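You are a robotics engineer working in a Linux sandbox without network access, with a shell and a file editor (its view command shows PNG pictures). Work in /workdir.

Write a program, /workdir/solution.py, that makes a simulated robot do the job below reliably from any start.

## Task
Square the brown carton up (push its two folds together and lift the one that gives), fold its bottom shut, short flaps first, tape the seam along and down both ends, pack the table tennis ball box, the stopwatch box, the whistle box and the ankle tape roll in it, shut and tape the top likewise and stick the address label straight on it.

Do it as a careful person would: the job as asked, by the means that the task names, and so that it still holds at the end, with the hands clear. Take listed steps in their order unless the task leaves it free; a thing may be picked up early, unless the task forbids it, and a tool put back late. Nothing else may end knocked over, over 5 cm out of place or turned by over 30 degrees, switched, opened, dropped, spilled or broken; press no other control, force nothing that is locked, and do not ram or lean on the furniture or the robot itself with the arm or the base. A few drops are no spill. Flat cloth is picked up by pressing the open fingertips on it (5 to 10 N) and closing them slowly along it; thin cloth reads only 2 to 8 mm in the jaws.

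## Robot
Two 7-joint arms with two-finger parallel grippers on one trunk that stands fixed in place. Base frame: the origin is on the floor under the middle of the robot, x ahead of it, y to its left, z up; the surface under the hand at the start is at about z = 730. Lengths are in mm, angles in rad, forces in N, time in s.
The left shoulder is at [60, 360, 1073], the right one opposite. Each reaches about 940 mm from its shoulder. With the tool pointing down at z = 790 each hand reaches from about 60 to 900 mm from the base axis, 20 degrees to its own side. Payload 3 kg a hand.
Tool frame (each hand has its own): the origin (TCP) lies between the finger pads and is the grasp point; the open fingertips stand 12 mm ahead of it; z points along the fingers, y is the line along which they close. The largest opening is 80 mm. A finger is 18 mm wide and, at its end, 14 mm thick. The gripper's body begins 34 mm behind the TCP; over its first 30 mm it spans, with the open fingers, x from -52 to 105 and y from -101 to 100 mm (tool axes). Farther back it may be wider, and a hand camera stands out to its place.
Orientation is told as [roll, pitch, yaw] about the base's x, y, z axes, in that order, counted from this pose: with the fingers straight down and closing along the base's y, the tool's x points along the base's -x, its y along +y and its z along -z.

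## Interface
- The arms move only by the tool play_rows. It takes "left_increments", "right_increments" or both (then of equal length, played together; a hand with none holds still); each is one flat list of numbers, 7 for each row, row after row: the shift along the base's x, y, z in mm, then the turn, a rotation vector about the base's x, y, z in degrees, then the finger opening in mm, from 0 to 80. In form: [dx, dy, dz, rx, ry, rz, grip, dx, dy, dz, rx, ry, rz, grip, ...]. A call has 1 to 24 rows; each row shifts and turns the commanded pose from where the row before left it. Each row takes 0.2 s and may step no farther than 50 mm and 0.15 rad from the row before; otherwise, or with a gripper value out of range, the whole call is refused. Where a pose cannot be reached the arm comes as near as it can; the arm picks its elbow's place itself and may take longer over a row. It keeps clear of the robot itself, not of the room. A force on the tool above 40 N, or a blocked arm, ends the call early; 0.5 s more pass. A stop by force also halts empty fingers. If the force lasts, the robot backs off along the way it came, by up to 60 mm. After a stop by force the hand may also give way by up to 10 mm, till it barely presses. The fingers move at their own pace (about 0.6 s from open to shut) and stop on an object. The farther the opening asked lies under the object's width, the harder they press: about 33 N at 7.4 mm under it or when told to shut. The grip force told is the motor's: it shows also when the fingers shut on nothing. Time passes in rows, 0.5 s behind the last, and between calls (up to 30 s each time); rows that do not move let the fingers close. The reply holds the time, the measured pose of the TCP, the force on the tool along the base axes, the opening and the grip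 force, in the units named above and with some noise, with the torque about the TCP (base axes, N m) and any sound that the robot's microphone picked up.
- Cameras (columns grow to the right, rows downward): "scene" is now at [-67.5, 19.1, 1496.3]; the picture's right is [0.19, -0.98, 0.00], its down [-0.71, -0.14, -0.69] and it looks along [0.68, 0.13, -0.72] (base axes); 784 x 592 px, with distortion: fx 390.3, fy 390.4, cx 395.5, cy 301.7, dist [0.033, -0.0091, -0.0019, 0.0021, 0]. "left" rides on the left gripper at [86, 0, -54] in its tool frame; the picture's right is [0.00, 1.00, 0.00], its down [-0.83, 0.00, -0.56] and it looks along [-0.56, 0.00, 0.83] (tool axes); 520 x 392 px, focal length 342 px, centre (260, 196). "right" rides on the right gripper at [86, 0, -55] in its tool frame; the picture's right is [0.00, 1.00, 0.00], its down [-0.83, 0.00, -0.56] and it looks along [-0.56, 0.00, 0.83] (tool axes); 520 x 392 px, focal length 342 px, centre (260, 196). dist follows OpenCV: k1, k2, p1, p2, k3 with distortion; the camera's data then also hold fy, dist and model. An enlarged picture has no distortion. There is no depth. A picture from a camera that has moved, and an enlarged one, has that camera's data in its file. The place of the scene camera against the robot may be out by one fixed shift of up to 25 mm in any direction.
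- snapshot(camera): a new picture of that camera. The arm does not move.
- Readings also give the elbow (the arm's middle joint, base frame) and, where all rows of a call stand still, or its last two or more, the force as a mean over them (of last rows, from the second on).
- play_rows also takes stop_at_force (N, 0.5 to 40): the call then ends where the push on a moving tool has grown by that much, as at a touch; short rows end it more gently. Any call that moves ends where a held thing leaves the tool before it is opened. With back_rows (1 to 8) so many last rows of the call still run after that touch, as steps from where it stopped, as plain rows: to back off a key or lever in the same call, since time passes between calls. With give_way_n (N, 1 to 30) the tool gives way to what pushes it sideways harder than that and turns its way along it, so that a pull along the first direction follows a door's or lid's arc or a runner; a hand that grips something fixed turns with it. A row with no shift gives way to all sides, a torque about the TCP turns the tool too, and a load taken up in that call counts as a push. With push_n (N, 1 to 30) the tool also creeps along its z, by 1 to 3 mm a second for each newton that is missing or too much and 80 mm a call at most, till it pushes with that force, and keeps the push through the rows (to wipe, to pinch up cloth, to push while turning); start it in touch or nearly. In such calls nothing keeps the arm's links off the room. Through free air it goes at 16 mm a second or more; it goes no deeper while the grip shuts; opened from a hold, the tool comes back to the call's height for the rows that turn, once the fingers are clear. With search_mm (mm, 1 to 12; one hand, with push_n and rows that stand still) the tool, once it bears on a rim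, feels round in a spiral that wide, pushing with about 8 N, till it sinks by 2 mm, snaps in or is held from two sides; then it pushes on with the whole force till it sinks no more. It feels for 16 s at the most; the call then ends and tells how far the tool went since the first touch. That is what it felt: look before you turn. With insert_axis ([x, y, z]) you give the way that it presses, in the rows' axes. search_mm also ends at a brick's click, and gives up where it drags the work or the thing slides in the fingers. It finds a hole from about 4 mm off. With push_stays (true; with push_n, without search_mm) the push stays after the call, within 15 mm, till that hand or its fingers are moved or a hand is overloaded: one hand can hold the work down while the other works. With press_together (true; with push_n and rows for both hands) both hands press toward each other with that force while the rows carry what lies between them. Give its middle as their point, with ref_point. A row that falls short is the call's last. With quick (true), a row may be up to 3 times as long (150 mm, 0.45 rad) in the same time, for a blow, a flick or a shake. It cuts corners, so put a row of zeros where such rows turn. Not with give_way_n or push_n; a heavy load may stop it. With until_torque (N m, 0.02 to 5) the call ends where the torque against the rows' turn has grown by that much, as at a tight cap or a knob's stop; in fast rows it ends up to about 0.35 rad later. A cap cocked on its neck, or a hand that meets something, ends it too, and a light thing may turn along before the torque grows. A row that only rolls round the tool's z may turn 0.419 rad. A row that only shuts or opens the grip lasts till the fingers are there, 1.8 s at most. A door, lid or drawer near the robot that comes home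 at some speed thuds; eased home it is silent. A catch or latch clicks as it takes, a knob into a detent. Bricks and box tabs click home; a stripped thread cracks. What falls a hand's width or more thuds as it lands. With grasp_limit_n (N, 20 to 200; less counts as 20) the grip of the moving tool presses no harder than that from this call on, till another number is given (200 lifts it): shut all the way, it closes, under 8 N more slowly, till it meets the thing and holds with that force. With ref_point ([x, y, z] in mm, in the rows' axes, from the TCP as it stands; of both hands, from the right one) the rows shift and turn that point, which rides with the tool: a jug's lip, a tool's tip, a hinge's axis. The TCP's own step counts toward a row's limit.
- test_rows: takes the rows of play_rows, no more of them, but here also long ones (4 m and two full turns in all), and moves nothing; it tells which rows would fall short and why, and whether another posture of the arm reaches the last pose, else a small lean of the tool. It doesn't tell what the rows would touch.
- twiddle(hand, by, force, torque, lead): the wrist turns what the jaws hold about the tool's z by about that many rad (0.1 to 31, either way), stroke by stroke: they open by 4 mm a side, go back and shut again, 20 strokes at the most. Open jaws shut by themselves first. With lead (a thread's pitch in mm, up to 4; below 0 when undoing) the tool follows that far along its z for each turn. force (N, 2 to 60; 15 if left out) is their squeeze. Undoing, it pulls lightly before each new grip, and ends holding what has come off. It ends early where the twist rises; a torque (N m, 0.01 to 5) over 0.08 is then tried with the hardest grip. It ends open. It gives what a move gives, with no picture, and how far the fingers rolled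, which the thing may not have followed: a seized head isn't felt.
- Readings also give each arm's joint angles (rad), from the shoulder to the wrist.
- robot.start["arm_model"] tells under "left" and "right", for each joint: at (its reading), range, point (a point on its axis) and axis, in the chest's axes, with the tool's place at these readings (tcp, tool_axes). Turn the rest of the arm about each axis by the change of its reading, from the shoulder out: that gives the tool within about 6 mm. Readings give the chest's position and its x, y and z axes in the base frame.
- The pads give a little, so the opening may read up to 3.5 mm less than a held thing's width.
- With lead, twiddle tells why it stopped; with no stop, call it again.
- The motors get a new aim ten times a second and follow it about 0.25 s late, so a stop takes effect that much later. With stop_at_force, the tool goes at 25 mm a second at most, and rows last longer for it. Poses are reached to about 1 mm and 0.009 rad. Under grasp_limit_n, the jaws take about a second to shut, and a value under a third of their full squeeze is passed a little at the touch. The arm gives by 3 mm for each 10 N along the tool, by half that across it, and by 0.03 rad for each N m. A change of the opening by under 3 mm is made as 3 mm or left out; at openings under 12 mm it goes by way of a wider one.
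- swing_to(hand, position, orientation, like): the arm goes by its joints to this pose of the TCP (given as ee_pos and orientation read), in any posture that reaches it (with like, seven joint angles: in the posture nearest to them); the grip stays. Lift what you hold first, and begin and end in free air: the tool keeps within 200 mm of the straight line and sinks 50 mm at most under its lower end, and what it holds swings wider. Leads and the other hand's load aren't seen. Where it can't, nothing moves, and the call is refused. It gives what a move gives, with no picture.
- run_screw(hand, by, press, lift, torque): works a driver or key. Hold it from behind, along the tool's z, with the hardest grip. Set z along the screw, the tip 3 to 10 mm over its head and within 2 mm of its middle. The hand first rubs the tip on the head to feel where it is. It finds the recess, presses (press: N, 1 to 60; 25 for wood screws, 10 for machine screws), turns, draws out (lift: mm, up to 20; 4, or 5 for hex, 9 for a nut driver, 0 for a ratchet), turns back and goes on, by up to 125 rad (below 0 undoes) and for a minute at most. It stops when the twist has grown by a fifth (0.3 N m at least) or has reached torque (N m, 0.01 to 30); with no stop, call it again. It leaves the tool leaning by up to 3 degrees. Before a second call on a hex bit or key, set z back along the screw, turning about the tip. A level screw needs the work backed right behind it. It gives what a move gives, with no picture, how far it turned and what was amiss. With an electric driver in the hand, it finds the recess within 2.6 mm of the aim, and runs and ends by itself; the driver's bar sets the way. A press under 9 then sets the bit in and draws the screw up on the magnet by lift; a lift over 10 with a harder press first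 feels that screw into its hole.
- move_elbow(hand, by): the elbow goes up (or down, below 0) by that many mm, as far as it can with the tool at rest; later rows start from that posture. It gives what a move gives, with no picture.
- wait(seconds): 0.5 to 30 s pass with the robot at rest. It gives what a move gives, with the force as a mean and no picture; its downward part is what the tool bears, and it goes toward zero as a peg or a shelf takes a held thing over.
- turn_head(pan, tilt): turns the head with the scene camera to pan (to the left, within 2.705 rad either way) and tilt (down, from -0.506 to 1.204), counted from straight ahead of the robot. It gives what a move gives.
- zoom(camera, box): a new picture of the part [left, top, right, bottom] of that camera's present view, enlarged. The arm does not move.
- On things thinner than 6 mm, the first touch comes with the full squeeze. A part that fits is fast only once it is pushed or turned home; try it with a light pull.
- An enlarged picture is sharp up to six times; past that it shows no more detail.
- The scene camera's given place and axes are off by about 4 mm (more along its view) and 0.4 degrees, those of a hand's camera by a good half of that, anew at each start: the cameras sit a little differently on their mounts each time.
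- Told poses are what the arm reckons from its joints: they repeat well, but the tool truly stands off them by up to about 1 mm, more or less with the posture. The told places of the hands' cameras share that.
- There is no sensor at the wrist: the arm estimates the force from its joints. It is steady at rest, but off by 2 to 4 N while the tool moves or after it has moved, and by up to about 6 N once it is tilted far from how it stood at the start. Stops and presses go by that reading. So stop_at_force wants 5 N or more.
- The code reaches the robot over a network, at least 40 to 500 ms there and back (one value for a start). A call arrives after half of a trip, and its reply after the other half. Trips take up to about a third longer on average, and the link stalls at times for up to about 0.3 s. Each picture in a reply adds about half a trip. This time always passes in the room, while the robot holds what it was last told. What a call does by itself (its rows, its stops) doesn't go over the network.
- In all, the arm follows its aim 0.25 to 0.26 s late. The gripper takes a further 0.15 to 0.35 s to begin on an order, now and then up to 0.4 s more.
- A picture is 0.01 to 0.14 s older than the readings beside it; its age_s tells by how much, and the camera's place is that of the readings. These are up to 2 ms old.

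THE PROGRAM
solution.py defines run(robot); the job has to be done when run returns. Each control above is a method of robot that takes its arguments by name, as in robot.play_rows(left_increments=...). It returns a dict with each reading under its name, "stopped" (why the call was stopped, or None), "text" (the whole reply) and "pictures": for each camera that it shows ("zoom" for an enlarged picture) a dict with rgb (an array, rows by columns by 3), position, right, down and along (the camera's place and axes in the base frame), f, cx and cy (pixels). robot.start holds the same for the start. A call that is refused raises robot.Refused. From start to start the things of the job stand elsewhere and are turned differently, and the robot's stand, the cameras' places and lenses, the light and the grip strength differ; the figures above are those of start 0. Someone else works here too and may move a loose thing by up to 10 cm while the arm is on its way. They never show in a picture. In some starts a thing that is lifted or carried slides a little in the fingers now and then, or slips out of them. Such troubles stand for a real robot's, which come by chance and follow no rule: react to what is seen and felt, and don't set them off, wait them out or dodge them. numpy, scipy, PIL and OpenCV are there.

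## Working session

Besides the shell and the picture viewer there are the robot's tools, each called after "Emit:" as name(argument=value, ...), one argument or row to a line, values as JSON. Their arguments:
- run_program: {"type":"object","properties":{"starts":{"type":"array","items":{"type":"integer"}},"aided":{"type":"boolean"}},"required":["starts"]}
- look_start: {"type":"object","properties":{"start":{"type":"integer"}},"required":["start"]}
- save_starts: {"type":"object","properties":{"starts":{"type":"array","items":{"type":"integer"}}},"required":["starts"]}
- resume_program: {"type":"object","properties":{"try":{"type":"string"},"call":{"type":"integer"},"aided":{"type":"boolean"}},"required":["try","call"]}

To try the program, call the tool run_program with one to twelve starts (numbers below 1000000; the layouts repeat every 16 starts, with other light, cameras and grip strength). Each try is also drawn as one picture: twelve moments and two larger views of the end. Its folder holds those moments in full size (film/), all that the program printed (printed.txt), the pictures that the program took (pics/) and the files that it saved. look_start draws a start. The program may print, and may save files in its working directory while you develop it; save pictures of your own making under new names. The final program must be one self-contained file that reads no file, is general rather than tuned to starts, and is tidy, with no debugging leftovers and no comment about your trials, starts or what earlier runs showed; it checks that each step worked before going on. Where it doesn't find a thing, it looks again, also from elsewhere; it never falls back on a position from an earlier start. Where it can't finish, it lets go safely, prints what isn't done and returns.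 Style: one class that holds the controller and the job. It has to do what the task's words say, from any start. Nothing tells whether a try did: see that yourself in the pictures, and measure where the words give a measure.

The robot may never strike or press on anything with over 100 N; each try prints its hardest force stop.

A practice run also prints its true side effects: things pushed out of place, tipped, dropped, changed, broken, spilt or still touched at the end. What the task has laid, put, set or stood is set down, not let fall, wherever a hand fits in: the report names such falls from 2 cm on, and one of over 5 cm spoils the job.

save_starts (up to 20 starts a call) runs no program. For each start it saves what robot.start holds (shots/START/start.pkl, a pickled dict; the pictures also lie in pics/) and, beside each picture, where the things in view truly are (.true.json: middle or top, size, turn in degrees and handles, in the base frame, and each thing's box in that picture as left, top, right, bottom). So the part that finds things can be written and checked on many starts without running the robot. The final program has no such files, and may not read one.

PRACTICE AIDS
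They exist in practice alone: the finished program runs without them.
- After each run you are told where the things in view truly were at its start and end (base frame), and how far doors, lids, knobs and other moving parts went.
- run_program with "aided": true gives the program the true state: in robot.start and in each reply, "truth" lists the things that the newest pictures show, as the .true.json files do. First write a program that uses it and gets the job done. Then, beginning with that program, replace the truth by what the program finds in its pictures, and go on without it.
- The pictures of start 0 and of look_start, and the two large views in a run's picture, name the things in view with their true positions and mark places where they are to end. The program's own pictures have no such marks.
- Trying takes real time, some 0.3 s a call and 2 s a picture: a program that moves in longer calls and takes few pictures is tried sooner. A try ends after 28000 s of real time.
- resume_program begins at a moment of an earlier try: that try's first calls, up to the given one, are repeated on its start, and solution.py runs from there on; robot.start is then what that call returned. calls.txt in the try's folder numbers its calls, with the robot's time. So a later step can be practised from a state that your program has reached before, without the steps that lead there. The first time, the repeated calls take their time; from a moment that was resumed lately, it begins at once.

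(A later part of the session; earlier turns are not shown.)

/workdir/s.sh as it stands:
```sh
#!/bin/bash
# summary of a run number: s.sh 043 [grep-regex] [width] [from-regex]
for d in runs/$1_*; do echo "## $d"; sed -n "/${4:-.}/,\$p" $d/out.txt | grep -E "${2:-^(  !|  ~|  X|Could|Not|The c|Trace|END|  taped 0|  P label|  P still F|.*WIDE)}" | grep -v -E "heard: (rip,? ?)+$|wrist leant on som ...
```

Emit:
run_program(
  starts=[40,41,42,43,44,45,46,47,38],
  aided=true,
)

```text
start 40: the program ran to its end; ended at 860 s after 446 calls; force stops 0; side effects: none; picture: runs/067_start40/film.png
truly, at the start (base frame, mm): brown carton middle [594.0, -109.0, 732.0], turned -2.0 degrees; table tennis ball box middle [643.0, 270.0, 761.0], turned -83.0 degrees; brown carton inside top [593.0, -154.0, 813.0], turned -2.0 degrees; stopwatch box middle [570.0, 215.0, 755.0], turned -83.0 degrees; whistle box middle [561.0, 325.0, 754.0], turned -83.0 degrees; ankle tape roll middle [491.0, 286.0, 759.0], turned -83.0 degrees; address label middle [748.0, 200.0, 805.0], turned -92.0 degrees; gear board middle [569.0, 260.0, 735.0], turned -83.0 degrees; brown carton left bottom flap middle [562.0, -196.0, 738.0], turned to 0.0 degrees (shut 90.0, open 0.0); brown carton front bottom flap middle [592.0, -201.0, 732.0], turned to 0.0 degrees (shut 90.0, open 0.0); brown carton left wall middle [564.0, -109.0, 738.0], turned to 2.0 degrees (shut 90.0, open 0.0); brown carton back bottom flap middle [752.0, -205.0, 741.0], turned to 0.0 degrees (shut 90.0, open 0.0); brown carton back wall middle [754.0, -114.0, 741.0], turned to 178.0 degrees (shut 90.0, open 0.0); label feeder middle [774.0, 200.0, 767.0], turned -92.0 degrees; blue plug middle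 [713.0, 404.0, 737.0], turned 90.0 degrees; brown carton left top flap middle [567.0, -21.0, 738.0], turned to 0.0 degrees (shut 90.0, open 0.0)
truly, at the end (base frame, mm): brown carton middle [554.0, 27.0, 782.0], turned 20.0 degrees; address label middle [567.0, -16.0, 835.0], turned -70.0 degrees; brown carton left top flap middle [516.0, -75.0, 829.0], turned to 90.0 degrees (shut 90.0, open 0.0); gear board middle [569.0, 260.0, 735.0], turned -83.0 degrees; red tape gun middle [622.0, -398.0, 769.0], turned 2.0 degrees; brown carton back top flap middle [597.0, -89.0, 833.0], turned to 90.2 degrees (shut 90.0, open 0.0); brown carton left wall middle [478.0, -89.0, 782.0], turned to 90.0 degrees (shut 90.0, open 0.0); tape gun board middle [626.0, -403.0, 735.0], turned -88.0 degrees; brown carton back wall middle [611.0, -127.0, 782.0], turned to 90.0 degrees (shut 90.0, open 0.0); brown carton front top flap middle [568.0, -11.0, 833.0], turned to 90.2 degrees (shut 90.0, open 0.0); brown carton left bottom flap middle [516.0, -75.0, 735.0], turned to 89.7 degrees (shut 90.0, open 0.0); brown carton right top flap middle [649.0, -25.0, 829.0], turned to 90.0 degrees (shut 90.0, open 0.0); blue plug middle [713.0, 404.0, 737.0], turned 90.0 degrees
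truly, parts that move: brown carton left bottom flap turns from 90 (shut) to 0 (open) degrees: 0 at the start, 0 to 122.3 on the way, 89.7 at the end; brown carton front bottom flap turns from 90 (shut) to 0 (open) degrees: 0 at the start, -1.1 to 90.3 on the way, 90 at the end; brown carton left wall turns from 90 (shut) to 0 (open) degrees: 2 at the start, 2 to 135 on the way, 90 at the end; brown carton back bottom flap turns from 90 (shut) to 0 (open) degrees: 0 at the start, -4.3 to 90.3 on the way, 90 at the end; brown carton back wall turns from 90 (shut) to 0 (open) degrees: 178 at the start, 45 to 178 on the way, 90 at the end; brown carton left top flap turns from 90 (shut) to 0 (open) degrees: 0 at the start, -1.5 to 117.2 on the way, 90 at the end; brown carton front top flap turns from 90 (shut) to 0 (open) degrees: 0 at the start, -2.6 to 90.3 on the way, 90.2 at the end; brown carton back top flap turns from 90 (shut) to 0 (open) degrees: 0 at the start, -10.3 to 90.3 on the way, 90.2 at the end

start 41: the program ran to its end; ended at 800 s after 429 calls; force stops 0; side effects: none; picture: runs/067_start41/film.png
truly, at the start (base frame, mm): brown carton middle [555.0, -15.0, 732.0], turned -71.0 degrees; table tennis ball box middle [618.0, 254.0, 761.0], turned -91.0 degrees; brown carton inside top [513.0, -30.0, 813.0], turned -71.0 degrees; stopwatch box middle [537.0, 211.0, 755.0], turned -91.0 degrees; whistle box middle [544.0, 320.0, 754.0], turned -91.0 degrees; ankle tape roll middle [470.0, 292.0, 759.0], turned -91.0 degrees; address label middle [716.0, 197.0, 805.0], turned -89.0 degrees; gear board middle [543.0, 256.0, 735.0], turned -91.0 degrees; brown carton back bottom flap middle [522.0, -196.0, 741.0],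 turned to 0.0 degrees (shut 90.0, open 0.0); brown carton back wall middle [608.0, -166.0, 741.0], turned to 178.0 degrees (shut 90.0, open 0.0); brown carton front bottom flap middle [469.0, -45.0, 732.0], turned to 0.0 degrees (shut 90.0, open 0.0); brown carton left bottom flap middle [463.0, -16.0, 738.0], turned to 0.0 degrees (shut 90.0, open 0.0); brown carton left wall middle [545.0, 13.0, 738.0], turned to 2.0 degrees (shut 90.0, open 0.0); brown carton back top flap middle [694.0, -136.0, 741.0], turned to 0.0 degrees (shut 90.0, open 0.0); brown carton front top flap middle [641.0, 15.0, 732.0], turned to 0.0 degrees (shut 90.0, open 0.0); brown carton left top flap middle [628.0, 42.0, 738.0], turned to 0.0 degrees (shut 90.0, open 0.0)
truly, at the end (base frame, mm): brown carton middle [549.0, 24.0, 782.0], turned 21.0 degrees; table tennis ball box middle [498.0, -86.0, 758.0], turned -68.0 degrees; address label middle [565.0, -17.0, 836.0], turned -68.0 degrees; brown carton left top flap middle [513.0, -78.0, 829.0], turned to 90.0 degrees (shut 90.0, open 0.0); gear board middle [543.0, 256.0, 735.0], turned -91.0 degrees; brown carton back top flap middle [594.0, -91.0, 833.0], turned to 90.2 degrees (shut 90.0, open 0.0); red tape gun middle [622.0, -406.0, 769.0], turned -3.0 degrees; brown carton left wall middle [475.0, -93.0, 782.0], turned to 90.1 degrees (shut 90.0, open 0.0); brown carton back wall middle [609.0, -128.0, 782.0], turned to 89.9 degrees (shut 90.0, open 0.0); tape gun board middle [628.0, -411.0, 735.0], turned -94.0 degrees; brown carton front top flap middle [564.0, -14.0, 833.0], turned to 90.3 degrees (shut 90.0, open 0.0); brown carton left bottom flap middle [513.0, -78.0, 735.0], turned to 89.7 degrees (shut 90.0, open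 0.0); brown carton right top flap middle [645.0, -26.0, 829.0], turned to 90.0 degrees (shut 90.0, open 0.0); blue plug middle [713.0, 404.0, 737.0], turned 90.0 degrees; blue plug middle [713.0, 436.0, 737.0], turned 90.0 degrees
truly, parts that move: brown carton back bottom flap turns from 90 (shut) to 0 (open) degrees: 0 at the start, -4.5 to 90.3 on the way, 90 at the end; brown carton back wall turns from 90 (shut) to 0 (open) degrees: 178 at the start, 45 to 178 on the way, 89.9 at the end; brown carton front bottom flap turns from 90 (shut) to 0 (open) degrees: 0 at the start, -1 to 90.3 on the way, 90 at the end; brown carton left bottom flap turns from 90 (shut) to 0 (open) degrees: 0 at the start, 0 to 123.7 on the way, 89.7 at the end; brown carton left wall turns from 90 (shut) to 0 (open) degrees: 2 at the start, 2 to 135 on the way, 90.1 at the end; brown carton back top flap turns from 90 (shut) to 0 (open) degrees: 0 at the start, -10 to 90.3 on the way, 90.2 at the end; brown carton front top flap turns from 90 (shut) to 0 (open) degrees: 0 at the start, -2.7 to 90.3 on the way, 90.3 at the end; brown carton left top flap turns from 90 (shut) to 0 (open) degrees: 0 at the start, -1.5 to 116.3 on the way, 90 at the end

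start 42: the program ran to its end; ended at 788 s after 421 calls; force stops 0; side effects: none; picture: runs/067_start42/film.png
truly, at the start (base frame, mm): brown carton middle [700.0, 93.0, 732.0], turned -103.0 degrees; table tennis ball box middle [608.0, 467.0, 761.0], turned -4.0 degrees; brown carton inside top [657.0, 102.0, 813.0], turned -103.0 degrees; stopwatch box middle [648.0, 384.0, 755.0], turned -4.0 degrees; whistle box middle [538.0, 397.0, 754.0], turned -4.0 degrees; ankle tape roll middle [563.0, 321.0, 759.0], turned -4.0 degrees; address label middle [797.0, 303.0, 805.0], turned -68.0 degrees; gear board middle [603.0, 392.0, 735.0], turned -4.0 degrees; brown carton back wall middle [665.0, -63.0, 741.0], turned to 178.0 degrees (shut 90.0, open 0.0); brown carton back bottom flap middle [576.0, -43.0, 741.0], turned to 0.0 degrees (shut 90.0, open 0.0); brown carton right bottom flap middle [573.0, -74.0, 735.0], turned to -0.0 degrees (shut 90.0, open 0.0); brown carton back top flap middle [754.0, -83.0, 741.0], turned to 0.0 degrees (shut 90.0, open 0.0); brown carton front bottom flap middle [611.0, 113.0, 732.0], turned to 0.0 degrees (shut 90.0, open 0.0); brown carton left wall middle [707.0, 122.0, 738.0], turned to 2.0 degrees (shut 90.0, open 0.0); brown carton left bottom flap middle [621.0, 141.0, 738.0], turned to 0.0 degrees (shut 90.0, open 0.0); brown carton front top flap middle [789.0, 73.0, 732.0], turned to 0.0 degrees (shut 90.0, open 0.0)
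truly, at the end (base frame, mm): brown carton middle [548.0, 49.0, 782.0], turned 21.0 degrees; address label middle [566.0, 8.0, 835.0], turned -68.0 degrees; brown carton left top flap middle [512.0, -54.0, 829.0], turned to 90.0 degrees (shut 90.0, open 0.0); gear board middle [603.0, 392.0, 735.0], turned -4.0 degrees; brown carton back top flap middle [593.0, -66.0, 833.0], turned to 90.2 degrees (shut 90.0, open 0.0); red tape gun middle [664.0, -379.0, 769.0], turned 10.0 degrees; brown carton left wall middle [474.0, -69.0, 782.0], turned to 90.1 degrees (shut 90.0, open 0.0); brown carton back wall middle [608.0, -104.0, 782.0], turned to 89.9 degrees (shut 90.0, open 0.0); tape gun board middle [669.0, -383.0, 735.0], turned -81.0 degrees; brown carton front top flap middle [563.0, 11.0, 833.0], turned to 90.3 degrees (shut 90.0, open 0.0); brown carton left bottom flap middle [512.0, -54.0, 735.0], turned to 89.7 degrees (shut 90.0, open 0.0)
truly, parts that move: brown carton back wall turns from 90 (shut) to 0 (open) degrees: 178 at the start, 45 to 178 on the way, 89.9 at the end; brown carton back bottom flap turns from 90 (shut) to 0 (open) degrees: 0 at the start, -4.8 to 90.3 on the way, 90 at the end; brown carton right bottom flap turns from 90 (shut) to 0 (open) degrees: -0 at the start, -0 to 122.4 on the way, 89.7 at the end; brown carton back top flap turns from 90 (shut) to 0 (open) degrees: 0 at the start, -10.1 to 90.3 on the way, 90.2 at the end; brown carton front bottom flap turns from 90 (shut) to 0 (open) degrees: 0 at the start, -0.8 to 90.3 on the way, 90 at the end; brown carton left wall turns from 90 (shut) to 0 (open) degrees: 2 at the start, 2 to 135 on the way, 90.1 at the end; brown carton left bottom flap turns from 90 (shut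) to 0 (open) degrees: 0 at the start, 0 to 123.6 on the way, 89.7 at the end; brown carton front top flap turns from 90 (shut) to 0 (open) degrees: 0 at the start, -2.6 to 90.3 on the way, 90.3 at the end

start 43: the program ran to its end; ended at 794 s after 429 calls; force stops 0; side effects: none; picture: runs/067_start43/film.png
truly, at the start (base frame, mm): table tennis ball box middle [566.0, 303.0, 761.0], turned -91.0 degrees; brown carton inside top [529.0, 40.0, 813.0], turned -83.0 degrees; stopwatch box middle [486.0, 258.0, 755.0], turned -91.0 degrees; whistle box middle [492.0, 368.0, 754.0], turned -91.0 degrees; ankle tape roll middle [417.0, 339.0, 759.0], turned -91.0 degrees; address label middle [699.0, 309.0, 805.0], turned -107.0 degrees; blue plug middle [663.0, 486.0, 737.0], turned 90.0 degrees; yellow plug middle [663.0, 514.0, 737.0], turned 90.0 degrees; blue plug middle [663.0, 454.0, 737.0], turned 90.0 degrees; yellow plug middle [663.0, 546.0, 737.0], turned 90.0 degrees; red plug middle [663.0, 574.0, 737.0], turned 90.0 degrees; gear board middle [491.0, 303.0, 735.0], turned -91.0 degrees; red plug middle [663.0, 606.0, 737.0], turned 90.0 degrees; brown carton back wall middle [594.0, -113.0, 741.0], turned to 178.0 degrees (shut 90.0, open 0.0); brown carton back top flap middle [685.0, -102.0, 741.0], turned to 0.0 degrees (shut 90.0, open 0.0); brown carton front top flap middle [664.0, 57.0, 732.0], turned to 0.0 degrees (shut 90.0, open 0.0)
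truly, at the end (base frame, mm): brown carton middle [550.0, 51.0, 782.0], turned 20.0 degrees; address label middle [563.0, 5.0, 835.0], turned -70.0 degrees; red tape gun middle [552.0, -370.0, 769.0], turned 0.0 degrees; gear board middle [491.0, 303.0, 735.0], turned -91.0 degrees; tape gun board middle [555.0, -375.0, 735.0], turned -90.0 degrees; brown carton left top flap middle [512.0, -51.0, 829.0], turned to 90.0 degrees (shut 90.0, open 0.0); brown carton back top flap middle [593.0, -65.0, 833.0], turned to 90.2 degrees (shut 90.0, open 0.0); brown carton left wall middle [474.0, -65.0, 782.0], turned to 90.2 degrees (shut 90.0, open 0.0); brown carton back wall middle [607.0, -103.0, 782.0], turned to 89.8 degrees (shut 90.0, open 0.0); brown carton front top flap middle [565.0, 13.0, 833.0], turned to 90.3 degrees (shut 90.0, open 0.0); label feeder middle [724.0, 301.0, 767.0], turned -107.0 degrees; blue plug middle [663.0, 454.0, 737.0], turned 90.0 degrees; blue plug middle [663.0, 486.0, 737.0], turned 90.0 degrees; brown carton left bottom flap middle [512.0, -51.0, 735.0], turned to 89.7 degrees (shut 90.0, open 0.0); yellow plug middle [663.0, 514.0, 737.0], turned 90.0 degrees
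truly, parts that move: brown carton back wall turns from 90 (shut) to 0 (open) degrees: 178 at the start, 45 to 178 on the way, 89.8 at the end; brown carton back top flap turns from 90 (shut) to 0 (open) degrees: 0 at the start, -9.2 to 90.3 on the way, 90.2 at the end; brown carton front top flap turns from 90 (shut) to 0 (open) degrees: 0 at the start, -2.6 to 90.3 on the way, 90.3 at the end; brown carton left wall turns from 90 (shut) to 0 (open) degrees: 2 at the start, 2 to 135 on the way, 90.2 at the end; brown carton left top flap turns from 90 (shut) to 0 (open) degrees: 0 at the start, -1.5 to 116.5 on the way, 90 at the end; brown carton back bottom flap turns from 90 (shut) to 0 (open) degrees: 0 at the start, -5 to 90.3 on the way, 90 at the end; brown carton front bottom flap turns from 90 (shut) to 0 (open) degrees: 0 at the start, -0.5 to 90.3 on the way, 90 at the end; brown carton left bottom flap turns from 90 (shut) to 0 (open) degrees: 0 at the start, 0 to 121.8 on the way, 89.7 at the end

start 44: the program ran to its end; ended at 783 s after 429 calls; force stops 0; side effects: none; picture: runs/067_start44/film.png
truly, at the start (base frame, mm): brown carton middle [673.0, 5.0, 732.0], turned -99.0 degrees; table tennis ball box middle [733.0, 260.0, 761.0], turned -90.0 degrees; brown carton inside top [629.0, 12.0, 813.0], turned -99.0 degrees; stopwatch box middle [653.0, 215.0, 755.0], turned -90.0 degrees; whistle box middle [658.0, 325.0, 754.0], turned -90.0 degrees; ankle tape roll middle [584.0, 295.0, 759.0], turned -90.0 degrees; address label middle [842.0, 264.0, 805.0], turned -96.0 degrees; brown carton back bottom flap middle [559.0, -139.0, 741.0], turned to 0.0 degrees (shut 90.0, open 0.0); brown carton back wall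 middle [649.0, -153.0, 741.0], turned to 178.0 degrees (shut 90.0, open 0.0); brown carton back top flap middle [740.0, -166.0, 741.0], turned to 0.0 degrees (shut 90.0, open 0.0); brown carton front bottom flap middle [583.0, 19.0, 732.0], turned to 0.0 degrees (shut 90.0, open 0.0); brown carton left bottom flap middle [591.0, 48.0, 738.0], turned to 0.0 degrees (shut 90.0, open 0.0); gear board middle [658.0, 260.0, 735.0], turned -90.0 degrees; brown carton left wall middle [678.0, 35.0, 738.0], turned to 2.0 degrees (shut 90.0, open 0.0); red tape gun middle [717.0, -372.0, 769.0], turned -9.0 degrees; tape gun board middle [723.0, -379.0, 735.0], turned -99.0 degrees
truly, at the end (base frame, mm): brown carton middle [570.0, 36.0, 782.0], turned 19.0 degrees; address label middle [577.0, -9.0, 835.0], turned -71.0 degrees; brown carton left top flap middle [528.0, -64.0, 829.0], turned to 90.0 degrees (shut 90.0, open 0.0); brown carton back top flap middle [608.0, -81.0, 833.0], turned to 90.2 degrees (shut 90.0, open 0.0); brown carton left wall middle [489.0, -77.0, 782.0], turned to 90.1 degrees (shut 90.0, open 0.0); brown carton back wall middle [621.0, -119.0, 782.0], turned to 89.9 degrees (shut 90.0, open 0.0); gear board middle [658.0, 260.0, 735.0], turned -90.0 degrees; red tape gun middle [718.0, -373.0, 769.0], turned -8.0 degrees; brown carton front top flap middle [583.0, -2.0, 833.0], turned to 90.2 degrees (shut 90.0, open 0.0); tape gun board middle [723.0, -379.0, 735.0], turned -99.0 degrees; brown carton left bottom flap middle [528.0, -64.0, 735.0], turned to 89.7 degrees (shut 90.0, open 0.0); store door lever middle [98.0, 602.0, 1021.0], turned to -0.0 degrees (shut 0.0, open 40.0)
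truly, parts that move: brown carton back bottom flap turns from 90 (shut) to 0 (open) degrees: 0 at the start, -4.4 to 90.3 on the way, 90 at the end; brown carton back wall turns from 90 (shut) to 0 (open) degrees: 178 at the start, 45 to 178 on the way, 89.9 at the end; brown carton back top flap turns from 90 (shut) to 0 (open) degrees: 0 at the start, -10.1 to 90.3 on the way, 90.2 at the end; brown carton front bottom flap turns from 90 (shut) to 0 (open) degrees: 0 at the start, -0.8 to 90.3 on the way, 90 at the end; brown carton left bottom flap turns from 90 (shut) to 0 (open) degrees: 0 at the start, 0 to 122.7 on the way, 89.7 at the end; brown carton left wall turns from 90 (shut) to 0 (open) degrees: 2 at the start, 2 to 135 on the way, 90.1 at the end; store door lever turns from 0 (shut) to 40 (open) degrees: -0 at the start, -0 to -0 on the way, -0 at the end; brown carton right bottom flap turns from 90 (shut) to 0 (open) degrees: -0 at the start, -0 to 121.7 on the way, 89.7 at the end

start 45: the program ran to its end; ended at 839 s after 454 calls; force stops 0; side effects: none; picture: runs/067_start45/film.png
truly, at the start (base frame, mm): brown carton middle [575.0, -24.0, 732.0], turned -104.0 degrees; table tennis ball box middle [624.0, 233.0, 761.0], turned -86.0 degrees; brown carton inside top [532.0, -13.0, 813.0], turned -104.0 degrees; stopwatch box middle [547.0, 182.0, 755.0], turned -86.0 degrees; whistle box middle [544.0, 292.0, 754.0], turned -86.0 degrees; ankle tape roll middle [473.0, 257.0, 759.0], turned -86.0 degrees; address label middle [745.0, 231.0, 805.0], turned -104.0 degrees; gear board middle [549.0, 228.0, 735.0], turned -86.0 degrees; brown carton back top flap middle [624.0, -201.0, 741.0], turned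 to 0.0 degrees (shut 90.0, open 0.0); brown carton back wall middle [536.0, -179.0, 741.0], turned to 178.0 degrees (shut 90.0, open 0.0); brown carton front top flap middle [664.0, -46.0, 732.0], turned to 0.0 degrees (shut 90.0, open 0.0); blue plug middle [713.0, 404.0, 737.0], turned 90.0 degrees; brown carton left top flap middle [667.0, -16.0, 738.0], turned to 0.0 degrees (shut 90.0, open 0.0); blue plug middle [713.0, 436.0, 737.0], turned 90.0 degrees; yellow plug middle [713.0, 464.0, 737.0], turned 90.0 degrees; brown carton left wall middle [583.0, 5.0, 738.0], turned to 2.0 degrees (shut 90.0, open 0.0)
truly, at the end (base frame, mm): brown carton middle [552.0, -7.0, 782.0], turned 21.0 degrees; address label middle [753.0, 230.0, 805.0], turned -104.0 degrees; brown carton left top flap middle [515.0, -109.0, 829.0], turned to 90.0 degrees (shut 90.0, open 0.0); brown carton back top flap middle [596.0, -122.0, 833.0], turned to 90.2 degrees (shut 90.0, open 0.0); brown carton left wall middle [477.0, -124.0, 782.0], turned to 90.0 degrees (shut 90.0, open 0.0); red tape gun middle [610.0, -406.0, 769.0], turned -3.0 degrees; gear board middle [549.0, 228.0, 735.0], turned -86.0 degrees; brown carton back wall middle [611.0, -159.0, 782.0], turned to 90.0 degrees (shut 90.0, open 0.0); tape gun board middle [615.0, -413.0, 735.0], turned -94.0 degrees; brown carton front top flap middle [566.0, -45.0, 833.0], turned to 90.3 degrees (shut 90.0, open 0.0); brown carton right top flap middle [647.0, -57.0, 829.0], turned to 90.0 degrees (shut 90.0, open 0.0); blue plug middle [713.0, 404.0, 737.0], turned 90.0 degrees; blue plug middle [713.0, 436.0, 737.0], turned 90.0 degrees
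truly, parts that move: brown carton back top flap turns from 90 (shut) to 0 (open) degrees: 0 at the start, -10.1 to 90.3 on the way, 90.2 at the end; brown carton back wall turns from 90 (shut) to 0 (open) degrees: 178 at the start, 45 to 178 on the way, 90 at the end; brown carton front top flap turns from 90 (shut) to 0 (open) degrees: 0 at the start, -2.9 to 90.3 on the way, 90.3 at the end; brown carton left top flap turns from 90 (shut) to 0 (open) degrees: 0 at the start, -1.5 to 116.2 on the way, 90 at the end; brown carton left wall turns from 90 (shut) to 0 (open) degrees: 2 at the start, 2 to 135 on the way, 90 at the end; brown carton back bottom flap turns from 90 (shut) to 0 (open) degrees: 0 at the start, -4.8 to 90.3 on the way, 90 at the end; brown carton front bottom flap turns from 90 (shut) to 0 (open) degrees: 0 at the start, -0.8 to 90.3 on the way, 90 at the end; brown carton right bottom flap turns from 90 (shut) to 0 (open) degrees: -0 at the start, -0 to 122.2 on the way, 89.7 at the end

start 46: the program ran to its end; ended at 749 s after 449 calls; force stops 0; side effects: parcel label is still touched; picture: runs/067_start46/film.png
truly, at the start (base frame, mm): brown carton middle [631.0, 143.0, 732.0], turned -82.0 degrees; table tennis ball box middle [587.0, 327.0, 761.0], turned -179.0 degrees; brown carton inside top [586.0, 136.0, 813.0], turned -82.0 degrees; stopwatch box middle [540.0, 406.0, 755.0], turned -179.0 degrees; whistle box middle [650.0, 404.0, 754.0], turned -179.0 degrees; ankle tape roll middle [618.0, 477.0, 759.0], turned -179.0 degrees; address label middle [771.0, 297.0, 805.0], turned -66.0 degrees; gear board middle [585.0, 402.0, 735.0], turned -179.0 degrees; brown carton back bottom flap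 middle [563.0, -29.0, 741.0], turned to 0.0 degrees (shut 90.0, open 0.0); brown carton back wall middle [654.0, -16.0, 741.0], turned to 178.0 degrees (shut 90.0, open 0.0); brown carton right bottom flap middle [571.0, -58.0, 735.0], turned to -0.0 degrees (shut 90.0, open 0.0); brown carton front bottom flap middle [540.0, 129.0, 732.0], turned to 0.0 degrees (shut 90.0, open 0.0); brown carton left bottom flap middle [540.0, 160.0, 738.0], turned to 0.0 degrees (shut 90.0, open 0.0); brown carton left wall middle [626.0, 172.0, 738.0], turned to 2.0 degrees (shut 90.0, open 0.0); brown carton back top flap middle [744.0, -2.0, 741.0], turned to 0.0 degrees (shut 90.0, open 0.0); brown carton front top flap middle [721.0, 156.0, 732.0], turned to 0.0 degrees (shut 90.0, open 0.0)
truly, at the end (base frame, mm): brown carton middle [554.0, 51.0, 782.0], turned 20.0 degrees; address label middle [466.0, 299.0, 1027.0], turned -72.0 degrees; gear board middle [585.0, 402.0, 735.0], turned -179.0 degrees; brown carton left top flap middle [515.0, -51.0, 829.0], turned to 90.0 degrees (shut 90.0, open 0.0); brown carton back top flap middle [596.0, -65.0, 833.0], turned to 90.2 degrees (shut 90.0, open 0.0); red tape gun middle [667.0, -364.0, 769.0], turned -8.0 degrees; brown carton left wall middle [477.0, -65.0, 782.0], turned to 90.0 degrees (shut 90.0, open 0.0); brown carton back wall middle [610.0, -103.0, 782.0], turned to 90.0 degrees (shut 90.0, open 0.0); tape gun board middle [670.0, -369.0, 735.0], turned -99.0 degrees; brown carton front top flap middle [568.0, 13.0, 833.0], turned to 90.3 degrees (shut 90.0, open 0.0)
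truly, parts that move: brown carton back bottom flap turns from 90 (shut) to 0 (open) degrees: 0 at the start, -5 to 90.3 on the way, 90 at the end; brown carton back wall turns from 90 (shut) to 0 (open) degrees: 178 at the start, 45 to 178 on the way, 90 at the end; brown carton right bottom flap turns from 90 (shut) to 0 (open) degrees: -0 at the start, -0 to 122.2 on the way, 89.7 at the end; brown carton front bottom flap turns from 90 (shut) to 0 (open) degrees: 0 at the start, -0.3 to 90.3 on the way, 90 at the end; brown carton left bottom flap turns from 90 (shut) to 0 (open) degrees: 0 at the start, 0 to 123.3 on the way, 89.7 at the end; brown carton left wall turns from 90 (shut) to 0 (open) degrees: 2 at the start, 2 to 135 on the way, 90 at the end; brown carton back top flap turns from 90 (shut) to 0 (open) degrees: 0 at the start, -10 to 90.3 on the way, 90.2 at the end; brown carton front top flap turns from 90 (shut) to 0 (open) degrees: 0 at the start, -2.7 to 90.3 on the way, 90.3 at the end

start 47: the program ran to its end; ended at 252 s after 143 calls; force stops 6, the hardest at 79 N; side effects: none; picture: runs/067_start47/film.png
truly, at the start (base frame, mm): brown carton middle [458.0, 55.0, 732.0], turned -90.0 degrees; table tennis ball box middle [465.0, 287.0, 761.0], turned -90.0 degrees; brown carton inside top [414.0, 55.0, 813.0], turned -90.0 degrees; stopwatch box middle [385.0, 242.0, 755.0], turned -90.0 degrees; whistle box middle [390.0, 352.0, 754.0], turned -90.0 degrees; ankle tape roll middle [316.0, 322.0, 759.0], turned -90.0 degrees; address label middle [608.0, 295.0, 805.0], turned -75.0 degrees; brown carton back top flap middle [549.0, -105.0, 741.0], turned to 0.0 degrees (shut 90.0, open 0.0);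 brown carton back wall middle [458.0, -104.0, 741.0], turned to 178.0 degrees (shut 90.0, open 0.0); brown carton front top flap middle [550.0, 55.0, 732.0], turned to 0.0 degrees (shut 90.0, open 0.0); brown carton left top flap middle [546.0, 85.0, 738.0], turned to 0.0 degrees (shut 90.0, open 0.0); brown carton left wall middle [458.0, 86.0, 738.0], turned to 2.0 degrees (shut 90.0, open 0.0); carton leaflet middle [800.0, -68.0, 863.0], turned -93.0 degrees; brown carton back bottom flap middle [367.0, -104.0, 741.0], turned to 0.0 degrees (shut 90.0, open 0.0); red tape gun middle [466.0, -298.0, 769.0], turned -3.0 degrees; brown carton front bottom flap middle [367.0, 56.0, 732.0], turned to 0.0 degrees (shut 90.0, open 0.0)
truly, at the end (base frame, mm): brown carton middle [445.0, 67.0, 732.0], turned -90.0 degrees; table tennis ball box middle [469.0, 282.0, 761.0], turned -91.0 degrees; brown carton inside top [400.0, 68.0, 813.0], turned -90.0 degrees; stopwatch box middle [389.0, 240.0, 755.0], turned -90.0 degrees; whistle box middle [395.0, 349.0, 754.0], turned -91.0 degrees; ankle tape roll middle [321.0, 319.0, 759.0], turned -91.0 degrees; address label middle [608.0, 295.0, 805.0], turned -75.0 degrees; red tape gun middle [470.0, -313.0, 769.0], turned 1.0 degrees; tape gun board middle [477.0, -318.0, 735.0], turned -89.0 degrees; gear board middle [394.0, 284.0, 735.0], turned -91.0 degrees; label feeder middle [633.0, 302.0, 767.0], turned -75.0 degrees; blue plug middle [563.0, 454.0, 737.0], turned 90.0 degrees; blue plug middle [563.0, 486.0, 737.0], turned 90.0 degrees; brown carton right wall middle [445.0, -123.0, 735.0], turned to 2.0 degrees (shut 90.0, open 0.0); yellow plug middle [563.0, 514.0, 737.0], turned 90.0 degrees; brown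 carton right top flap middle [532.0, -123.0, 735.0], turned to -0.0 degrees (shut 90.0, open 0.0)
truly, parts that move: brown carton back top flap turns from 90 (shut) to 0 (open) degrees: 0 at the start, 0 to 0 on the way, 0 at the end; brown carton back wall turns from 90 (shut) to 0 (open) degrees: 178 at the start, 178 to 178 on the way, 178 at the end; brown carton front top flap turns from 90 (shut) to 0 (open) degrees: 0 at the start, 0 to 0 on the way, 0 at the end; brown carton left top flap turns from 90 (shut) to 0 (open) degrees: 0 at the start, 0 to 0 on the way, 0 at the end; brown carton left wall turns from 90 (shut) to 0 (open) degrees: 2 at the start, 2 to 2 on the way, 2 at the end; brown carton back bottom flap turns from 90 (shut) to 0 (open) degrees: 0 at the start, 0 to 0 on the way, 0 at the end; brown carton front bottom flap turns from 90 (shut) to 0 (open) degrees: 0 at the start, 0 to 0.1 on the way, 0.1 at the end; brown carton left bottom flap turns from 90 (shut) to 0 (open) degrees: 0 at the start, 0 to 0 on the way, 0 at the end

start 38: the program ran to its end; ended at 755 s after 414 calls; force stops 0; side effects: none; picture: runs/067_start38/film.png
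truly, at the start (base frame, mm): table tennis ball box middle [627.0, 344.0, 761.0], turned -99.0 degrees; brown carton inside top [512.0, 43.0, 813.0], turned -71.0 degrees; stopwatch box middle [541.0, 312.0, 755.0], turned -99.0 degrees; whistle box middle [563.0, 420.0, 754.0], turned -99.0 degrees; ankle tape roll middle [485.0, 402.0, 759.0], turned -99.0 degrees; address label middle [759.0, 338.0, 805.0], turned -110.0 degrees; gear board middle [553.0, 356.0, 735.0], turned -99.0 degrees; brown carton left bottom flap middle [462.0, 57.0, 738.0], turned to 0.0 degrees (shut 90.0, open 0.0); brown carton front bottom flap middle [468.0, 27.0, 732.0], turned to 0.0 degrees (shut 90.0, open 0.0); blue plug middle [713.0, 504.0, 737.0], turned 90.0 degrees; brown carton back bottom flap middle [521.0, -124.0, 741.0], turned to 0.0 degrees (shut 90.0, open 0.0); blue plug middle [713.0, 536.0, 737.0], turned 90.0 degrees; yellow plug middle [713.0, 564.0, 737.0], turned 90.0 degrees; brown carton left wall middle [545.0, 86.0, 738.0], turned to 2.0 degrees (shut 90.0, open 0.0); yellow plug middle [713.0, 596.0, 737.0], turned 90.0 degrees; brown carton back wall middle [607.0, -94.0, 741.0], turned to 178.0 degrees (shut 90.0, open 0.0)
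truly, at the end (base frame, mm): brown carton middle [549.0, 50.0, 782.0], turned 21.0 degrees; address label middle [565.0, 7.0, 835.0], turned -69.0 degrees; gear board middle [552.0, 356.0, 735.0], turned -99.0 degrees; red tape gun middle [616.0, -328.0, 769.0], turned 6.0 degrees; brown carton left top flap middle [512.0, -52.0, 829.0], turned to 90.0 degrees (shut 90.0, open 0.0); tape gun board middle [622.0, -332.0, 735.0], turned -84.0 degrees; brown carton back top flap middle [593.0, -65.0, 833.0], turned to 90.2 degrees (shut 90.0, open 0.0); brown carton left wall middle [474.0, -67.0, 782.0], turned to 90.1 degrees (shut 90.0, open 0.0); brown carton back wall middle [607.0, -103.0, 782.0], turned to 89.9 degrees (shut 90.0, open 0.0); brown carton front top flap middle [564.0, 12.0, 833.0], turned to 90.3 degrees (shut 90.0, open 0.0); brown carton left bottom flap middle [512.0, -52.0, 735.0], turned to 89.7 degrees (shut 90.0, open 0.0)
truly, parts that move: brown carton left bottom flap turns from 90 (shut) to 0 (open) degrees: 0 at the start, 0 to 122.3 on the way, 89.7 at the end; brown carton front bottom flap turns from 90 (shut) to 0 (open) degrees: 0 at the start, -0.7 to 90.3 on the way, 90 at the end; brown carton back bottom flap turns from 90 (shut) to 0 (open) degrees: 0 at the start, -4.5 to 90.3 on the way, 90 at the end; brown carton left wall turns from 90 (shut) to 0 (open) degrees: 2 at the start, 2 to 135 on the way, 90.1 at the end; brown carton back wall turns from 90 (shut) to 0 (open) degrees: 178 at the start, 45 to 178 on the way, 89.9 at the end; brown carton left top flap turns from 90 (shut) to 0 (open) degrees: 0 at the start, -1.5 to 115.9 on the way, 90 at the end; brown carton front top flap turns from 90 (shut) to 0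 (open) degrees: 0 at the start, -2.8 to 90.3 on the way, 90.3 at the end; brown carton back top flap turns from 90 (shut) to 0 (open) degrees: 0 at the start, -10.5 to 90.3 on the way, 90.2 at the end
```

```bash
cd /workdir; ./s.sh 067 | grep -v -E "heard: snap$|address label moved" | head -110
```

```text
## runs/067_start38
## runs/067_start40
## runs/067_start41
## runs/067_start42
## runs/067_start43
## runs/067_start44
## runs/067_start45
## runs/067_start46
## runs/067_start47sed: -e expression #1, char 28: unknown option to 's'
sed: -e expression #1, char 28: unknown option to 's'
sed: -e expression #1, char 28: unknown option to 's'
sed: -e expression #1, char 28: unknown option to 's'
sed: -e expression #1, char 28: unknown option to 's'
sed: -e expression #1, char 28: unknown option to 's'
sed: -e expression #1, char 28: unknown option to 's'
sed: -e expression #1, char 28: unknown option to 's'
sed: -e expression #1, char 28: unknown option to 's'
```

```bash
cd /workdir && cat s.sh && cat l.sh && cat mk.sh && ls && wc job.py dev.py
```

```text
#!/bin/bash
# summary of a run number: s.sh 043 [grep-regex] [width] [from-regex]
for d in runs/$1_*; do echo "## $d"; sed -n "/${4:-.}/,\$p" $d/out.txt | grep -E "${2:-^(  !|  ~|  X|Could|Not|The c|Trace|END|  taped 0|  P label|  P still F|.*WIDE)}" | grep -v -E "heard: (rip,? ?)+$|wrist leant on something, up to [0-9] N|gun moved \(-?[0-6],-?[0-6],[01]\)" | sed -E 's/ ey -?[0-9]+ q \([^)]*\)//; s/^ +//' | sed -E "s|; cp (now lies|is now).*||; s|changed by as much as was asked|touch|" | awk '{k=$0; gsub(/[0-9.]+/,"",k); if(++n[k]<=3) print}' | cut -c1-${3:-150}; done
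#!/bin/bash
# l.sh [from-regex] [to-regex] [dir]: compact log
d=${3:-$(ls -d runs/* | tail -1)}; sed -n "/${1:-==}/,/${2:-END}/p" $d/out.txt | grep -v ' home:' | sed -E 's/ ey -?[0-9]+ q \([^)]*\)//; s/^ +//; s/ [a-z_<>]+:([0-9]+) / :\1 /' | cut -c1-130 | head -${N:-40}
#!/bin/bash
# usage: mk.sh "python config lines"   (no args => clean build)
if [ $# -eq 0 ]; then cp job.py solution.py; else cat job.py dev.py > solution.py; echo "$1" >> solution.py; fi
python3 -c "import ast;ast.parse(open('solution.py').read())"
TT.pkl
base.py
cal.py
cal2.py
cal3.py
calobs.pkl
cmds.pkl
data.py
dev.py
ed.py
exp_label.txt
fake.py
fix.pkl
fixtrue.pkl
geo.py
job.py
k2.py
kin.py
ktest.py
l.sh
lay.py
mk.sh
mont.py
o.sh
pics
runs
s.sh
see.py
see_old.py
shots
solution.py
start0
t1.py
t10.py
t11.py
t12.py
t13.py
t14.py
t15.py
t16.py
t2.py
t3.py
t4.py
t5.py
t6.py
t7.py
t8.py
t9.py
tails.py
top.py
v
vw.py
x.sh
 1341  7959 66332 job.py
  149   554  8610 dev.py
 1490  8513 74942 total
```

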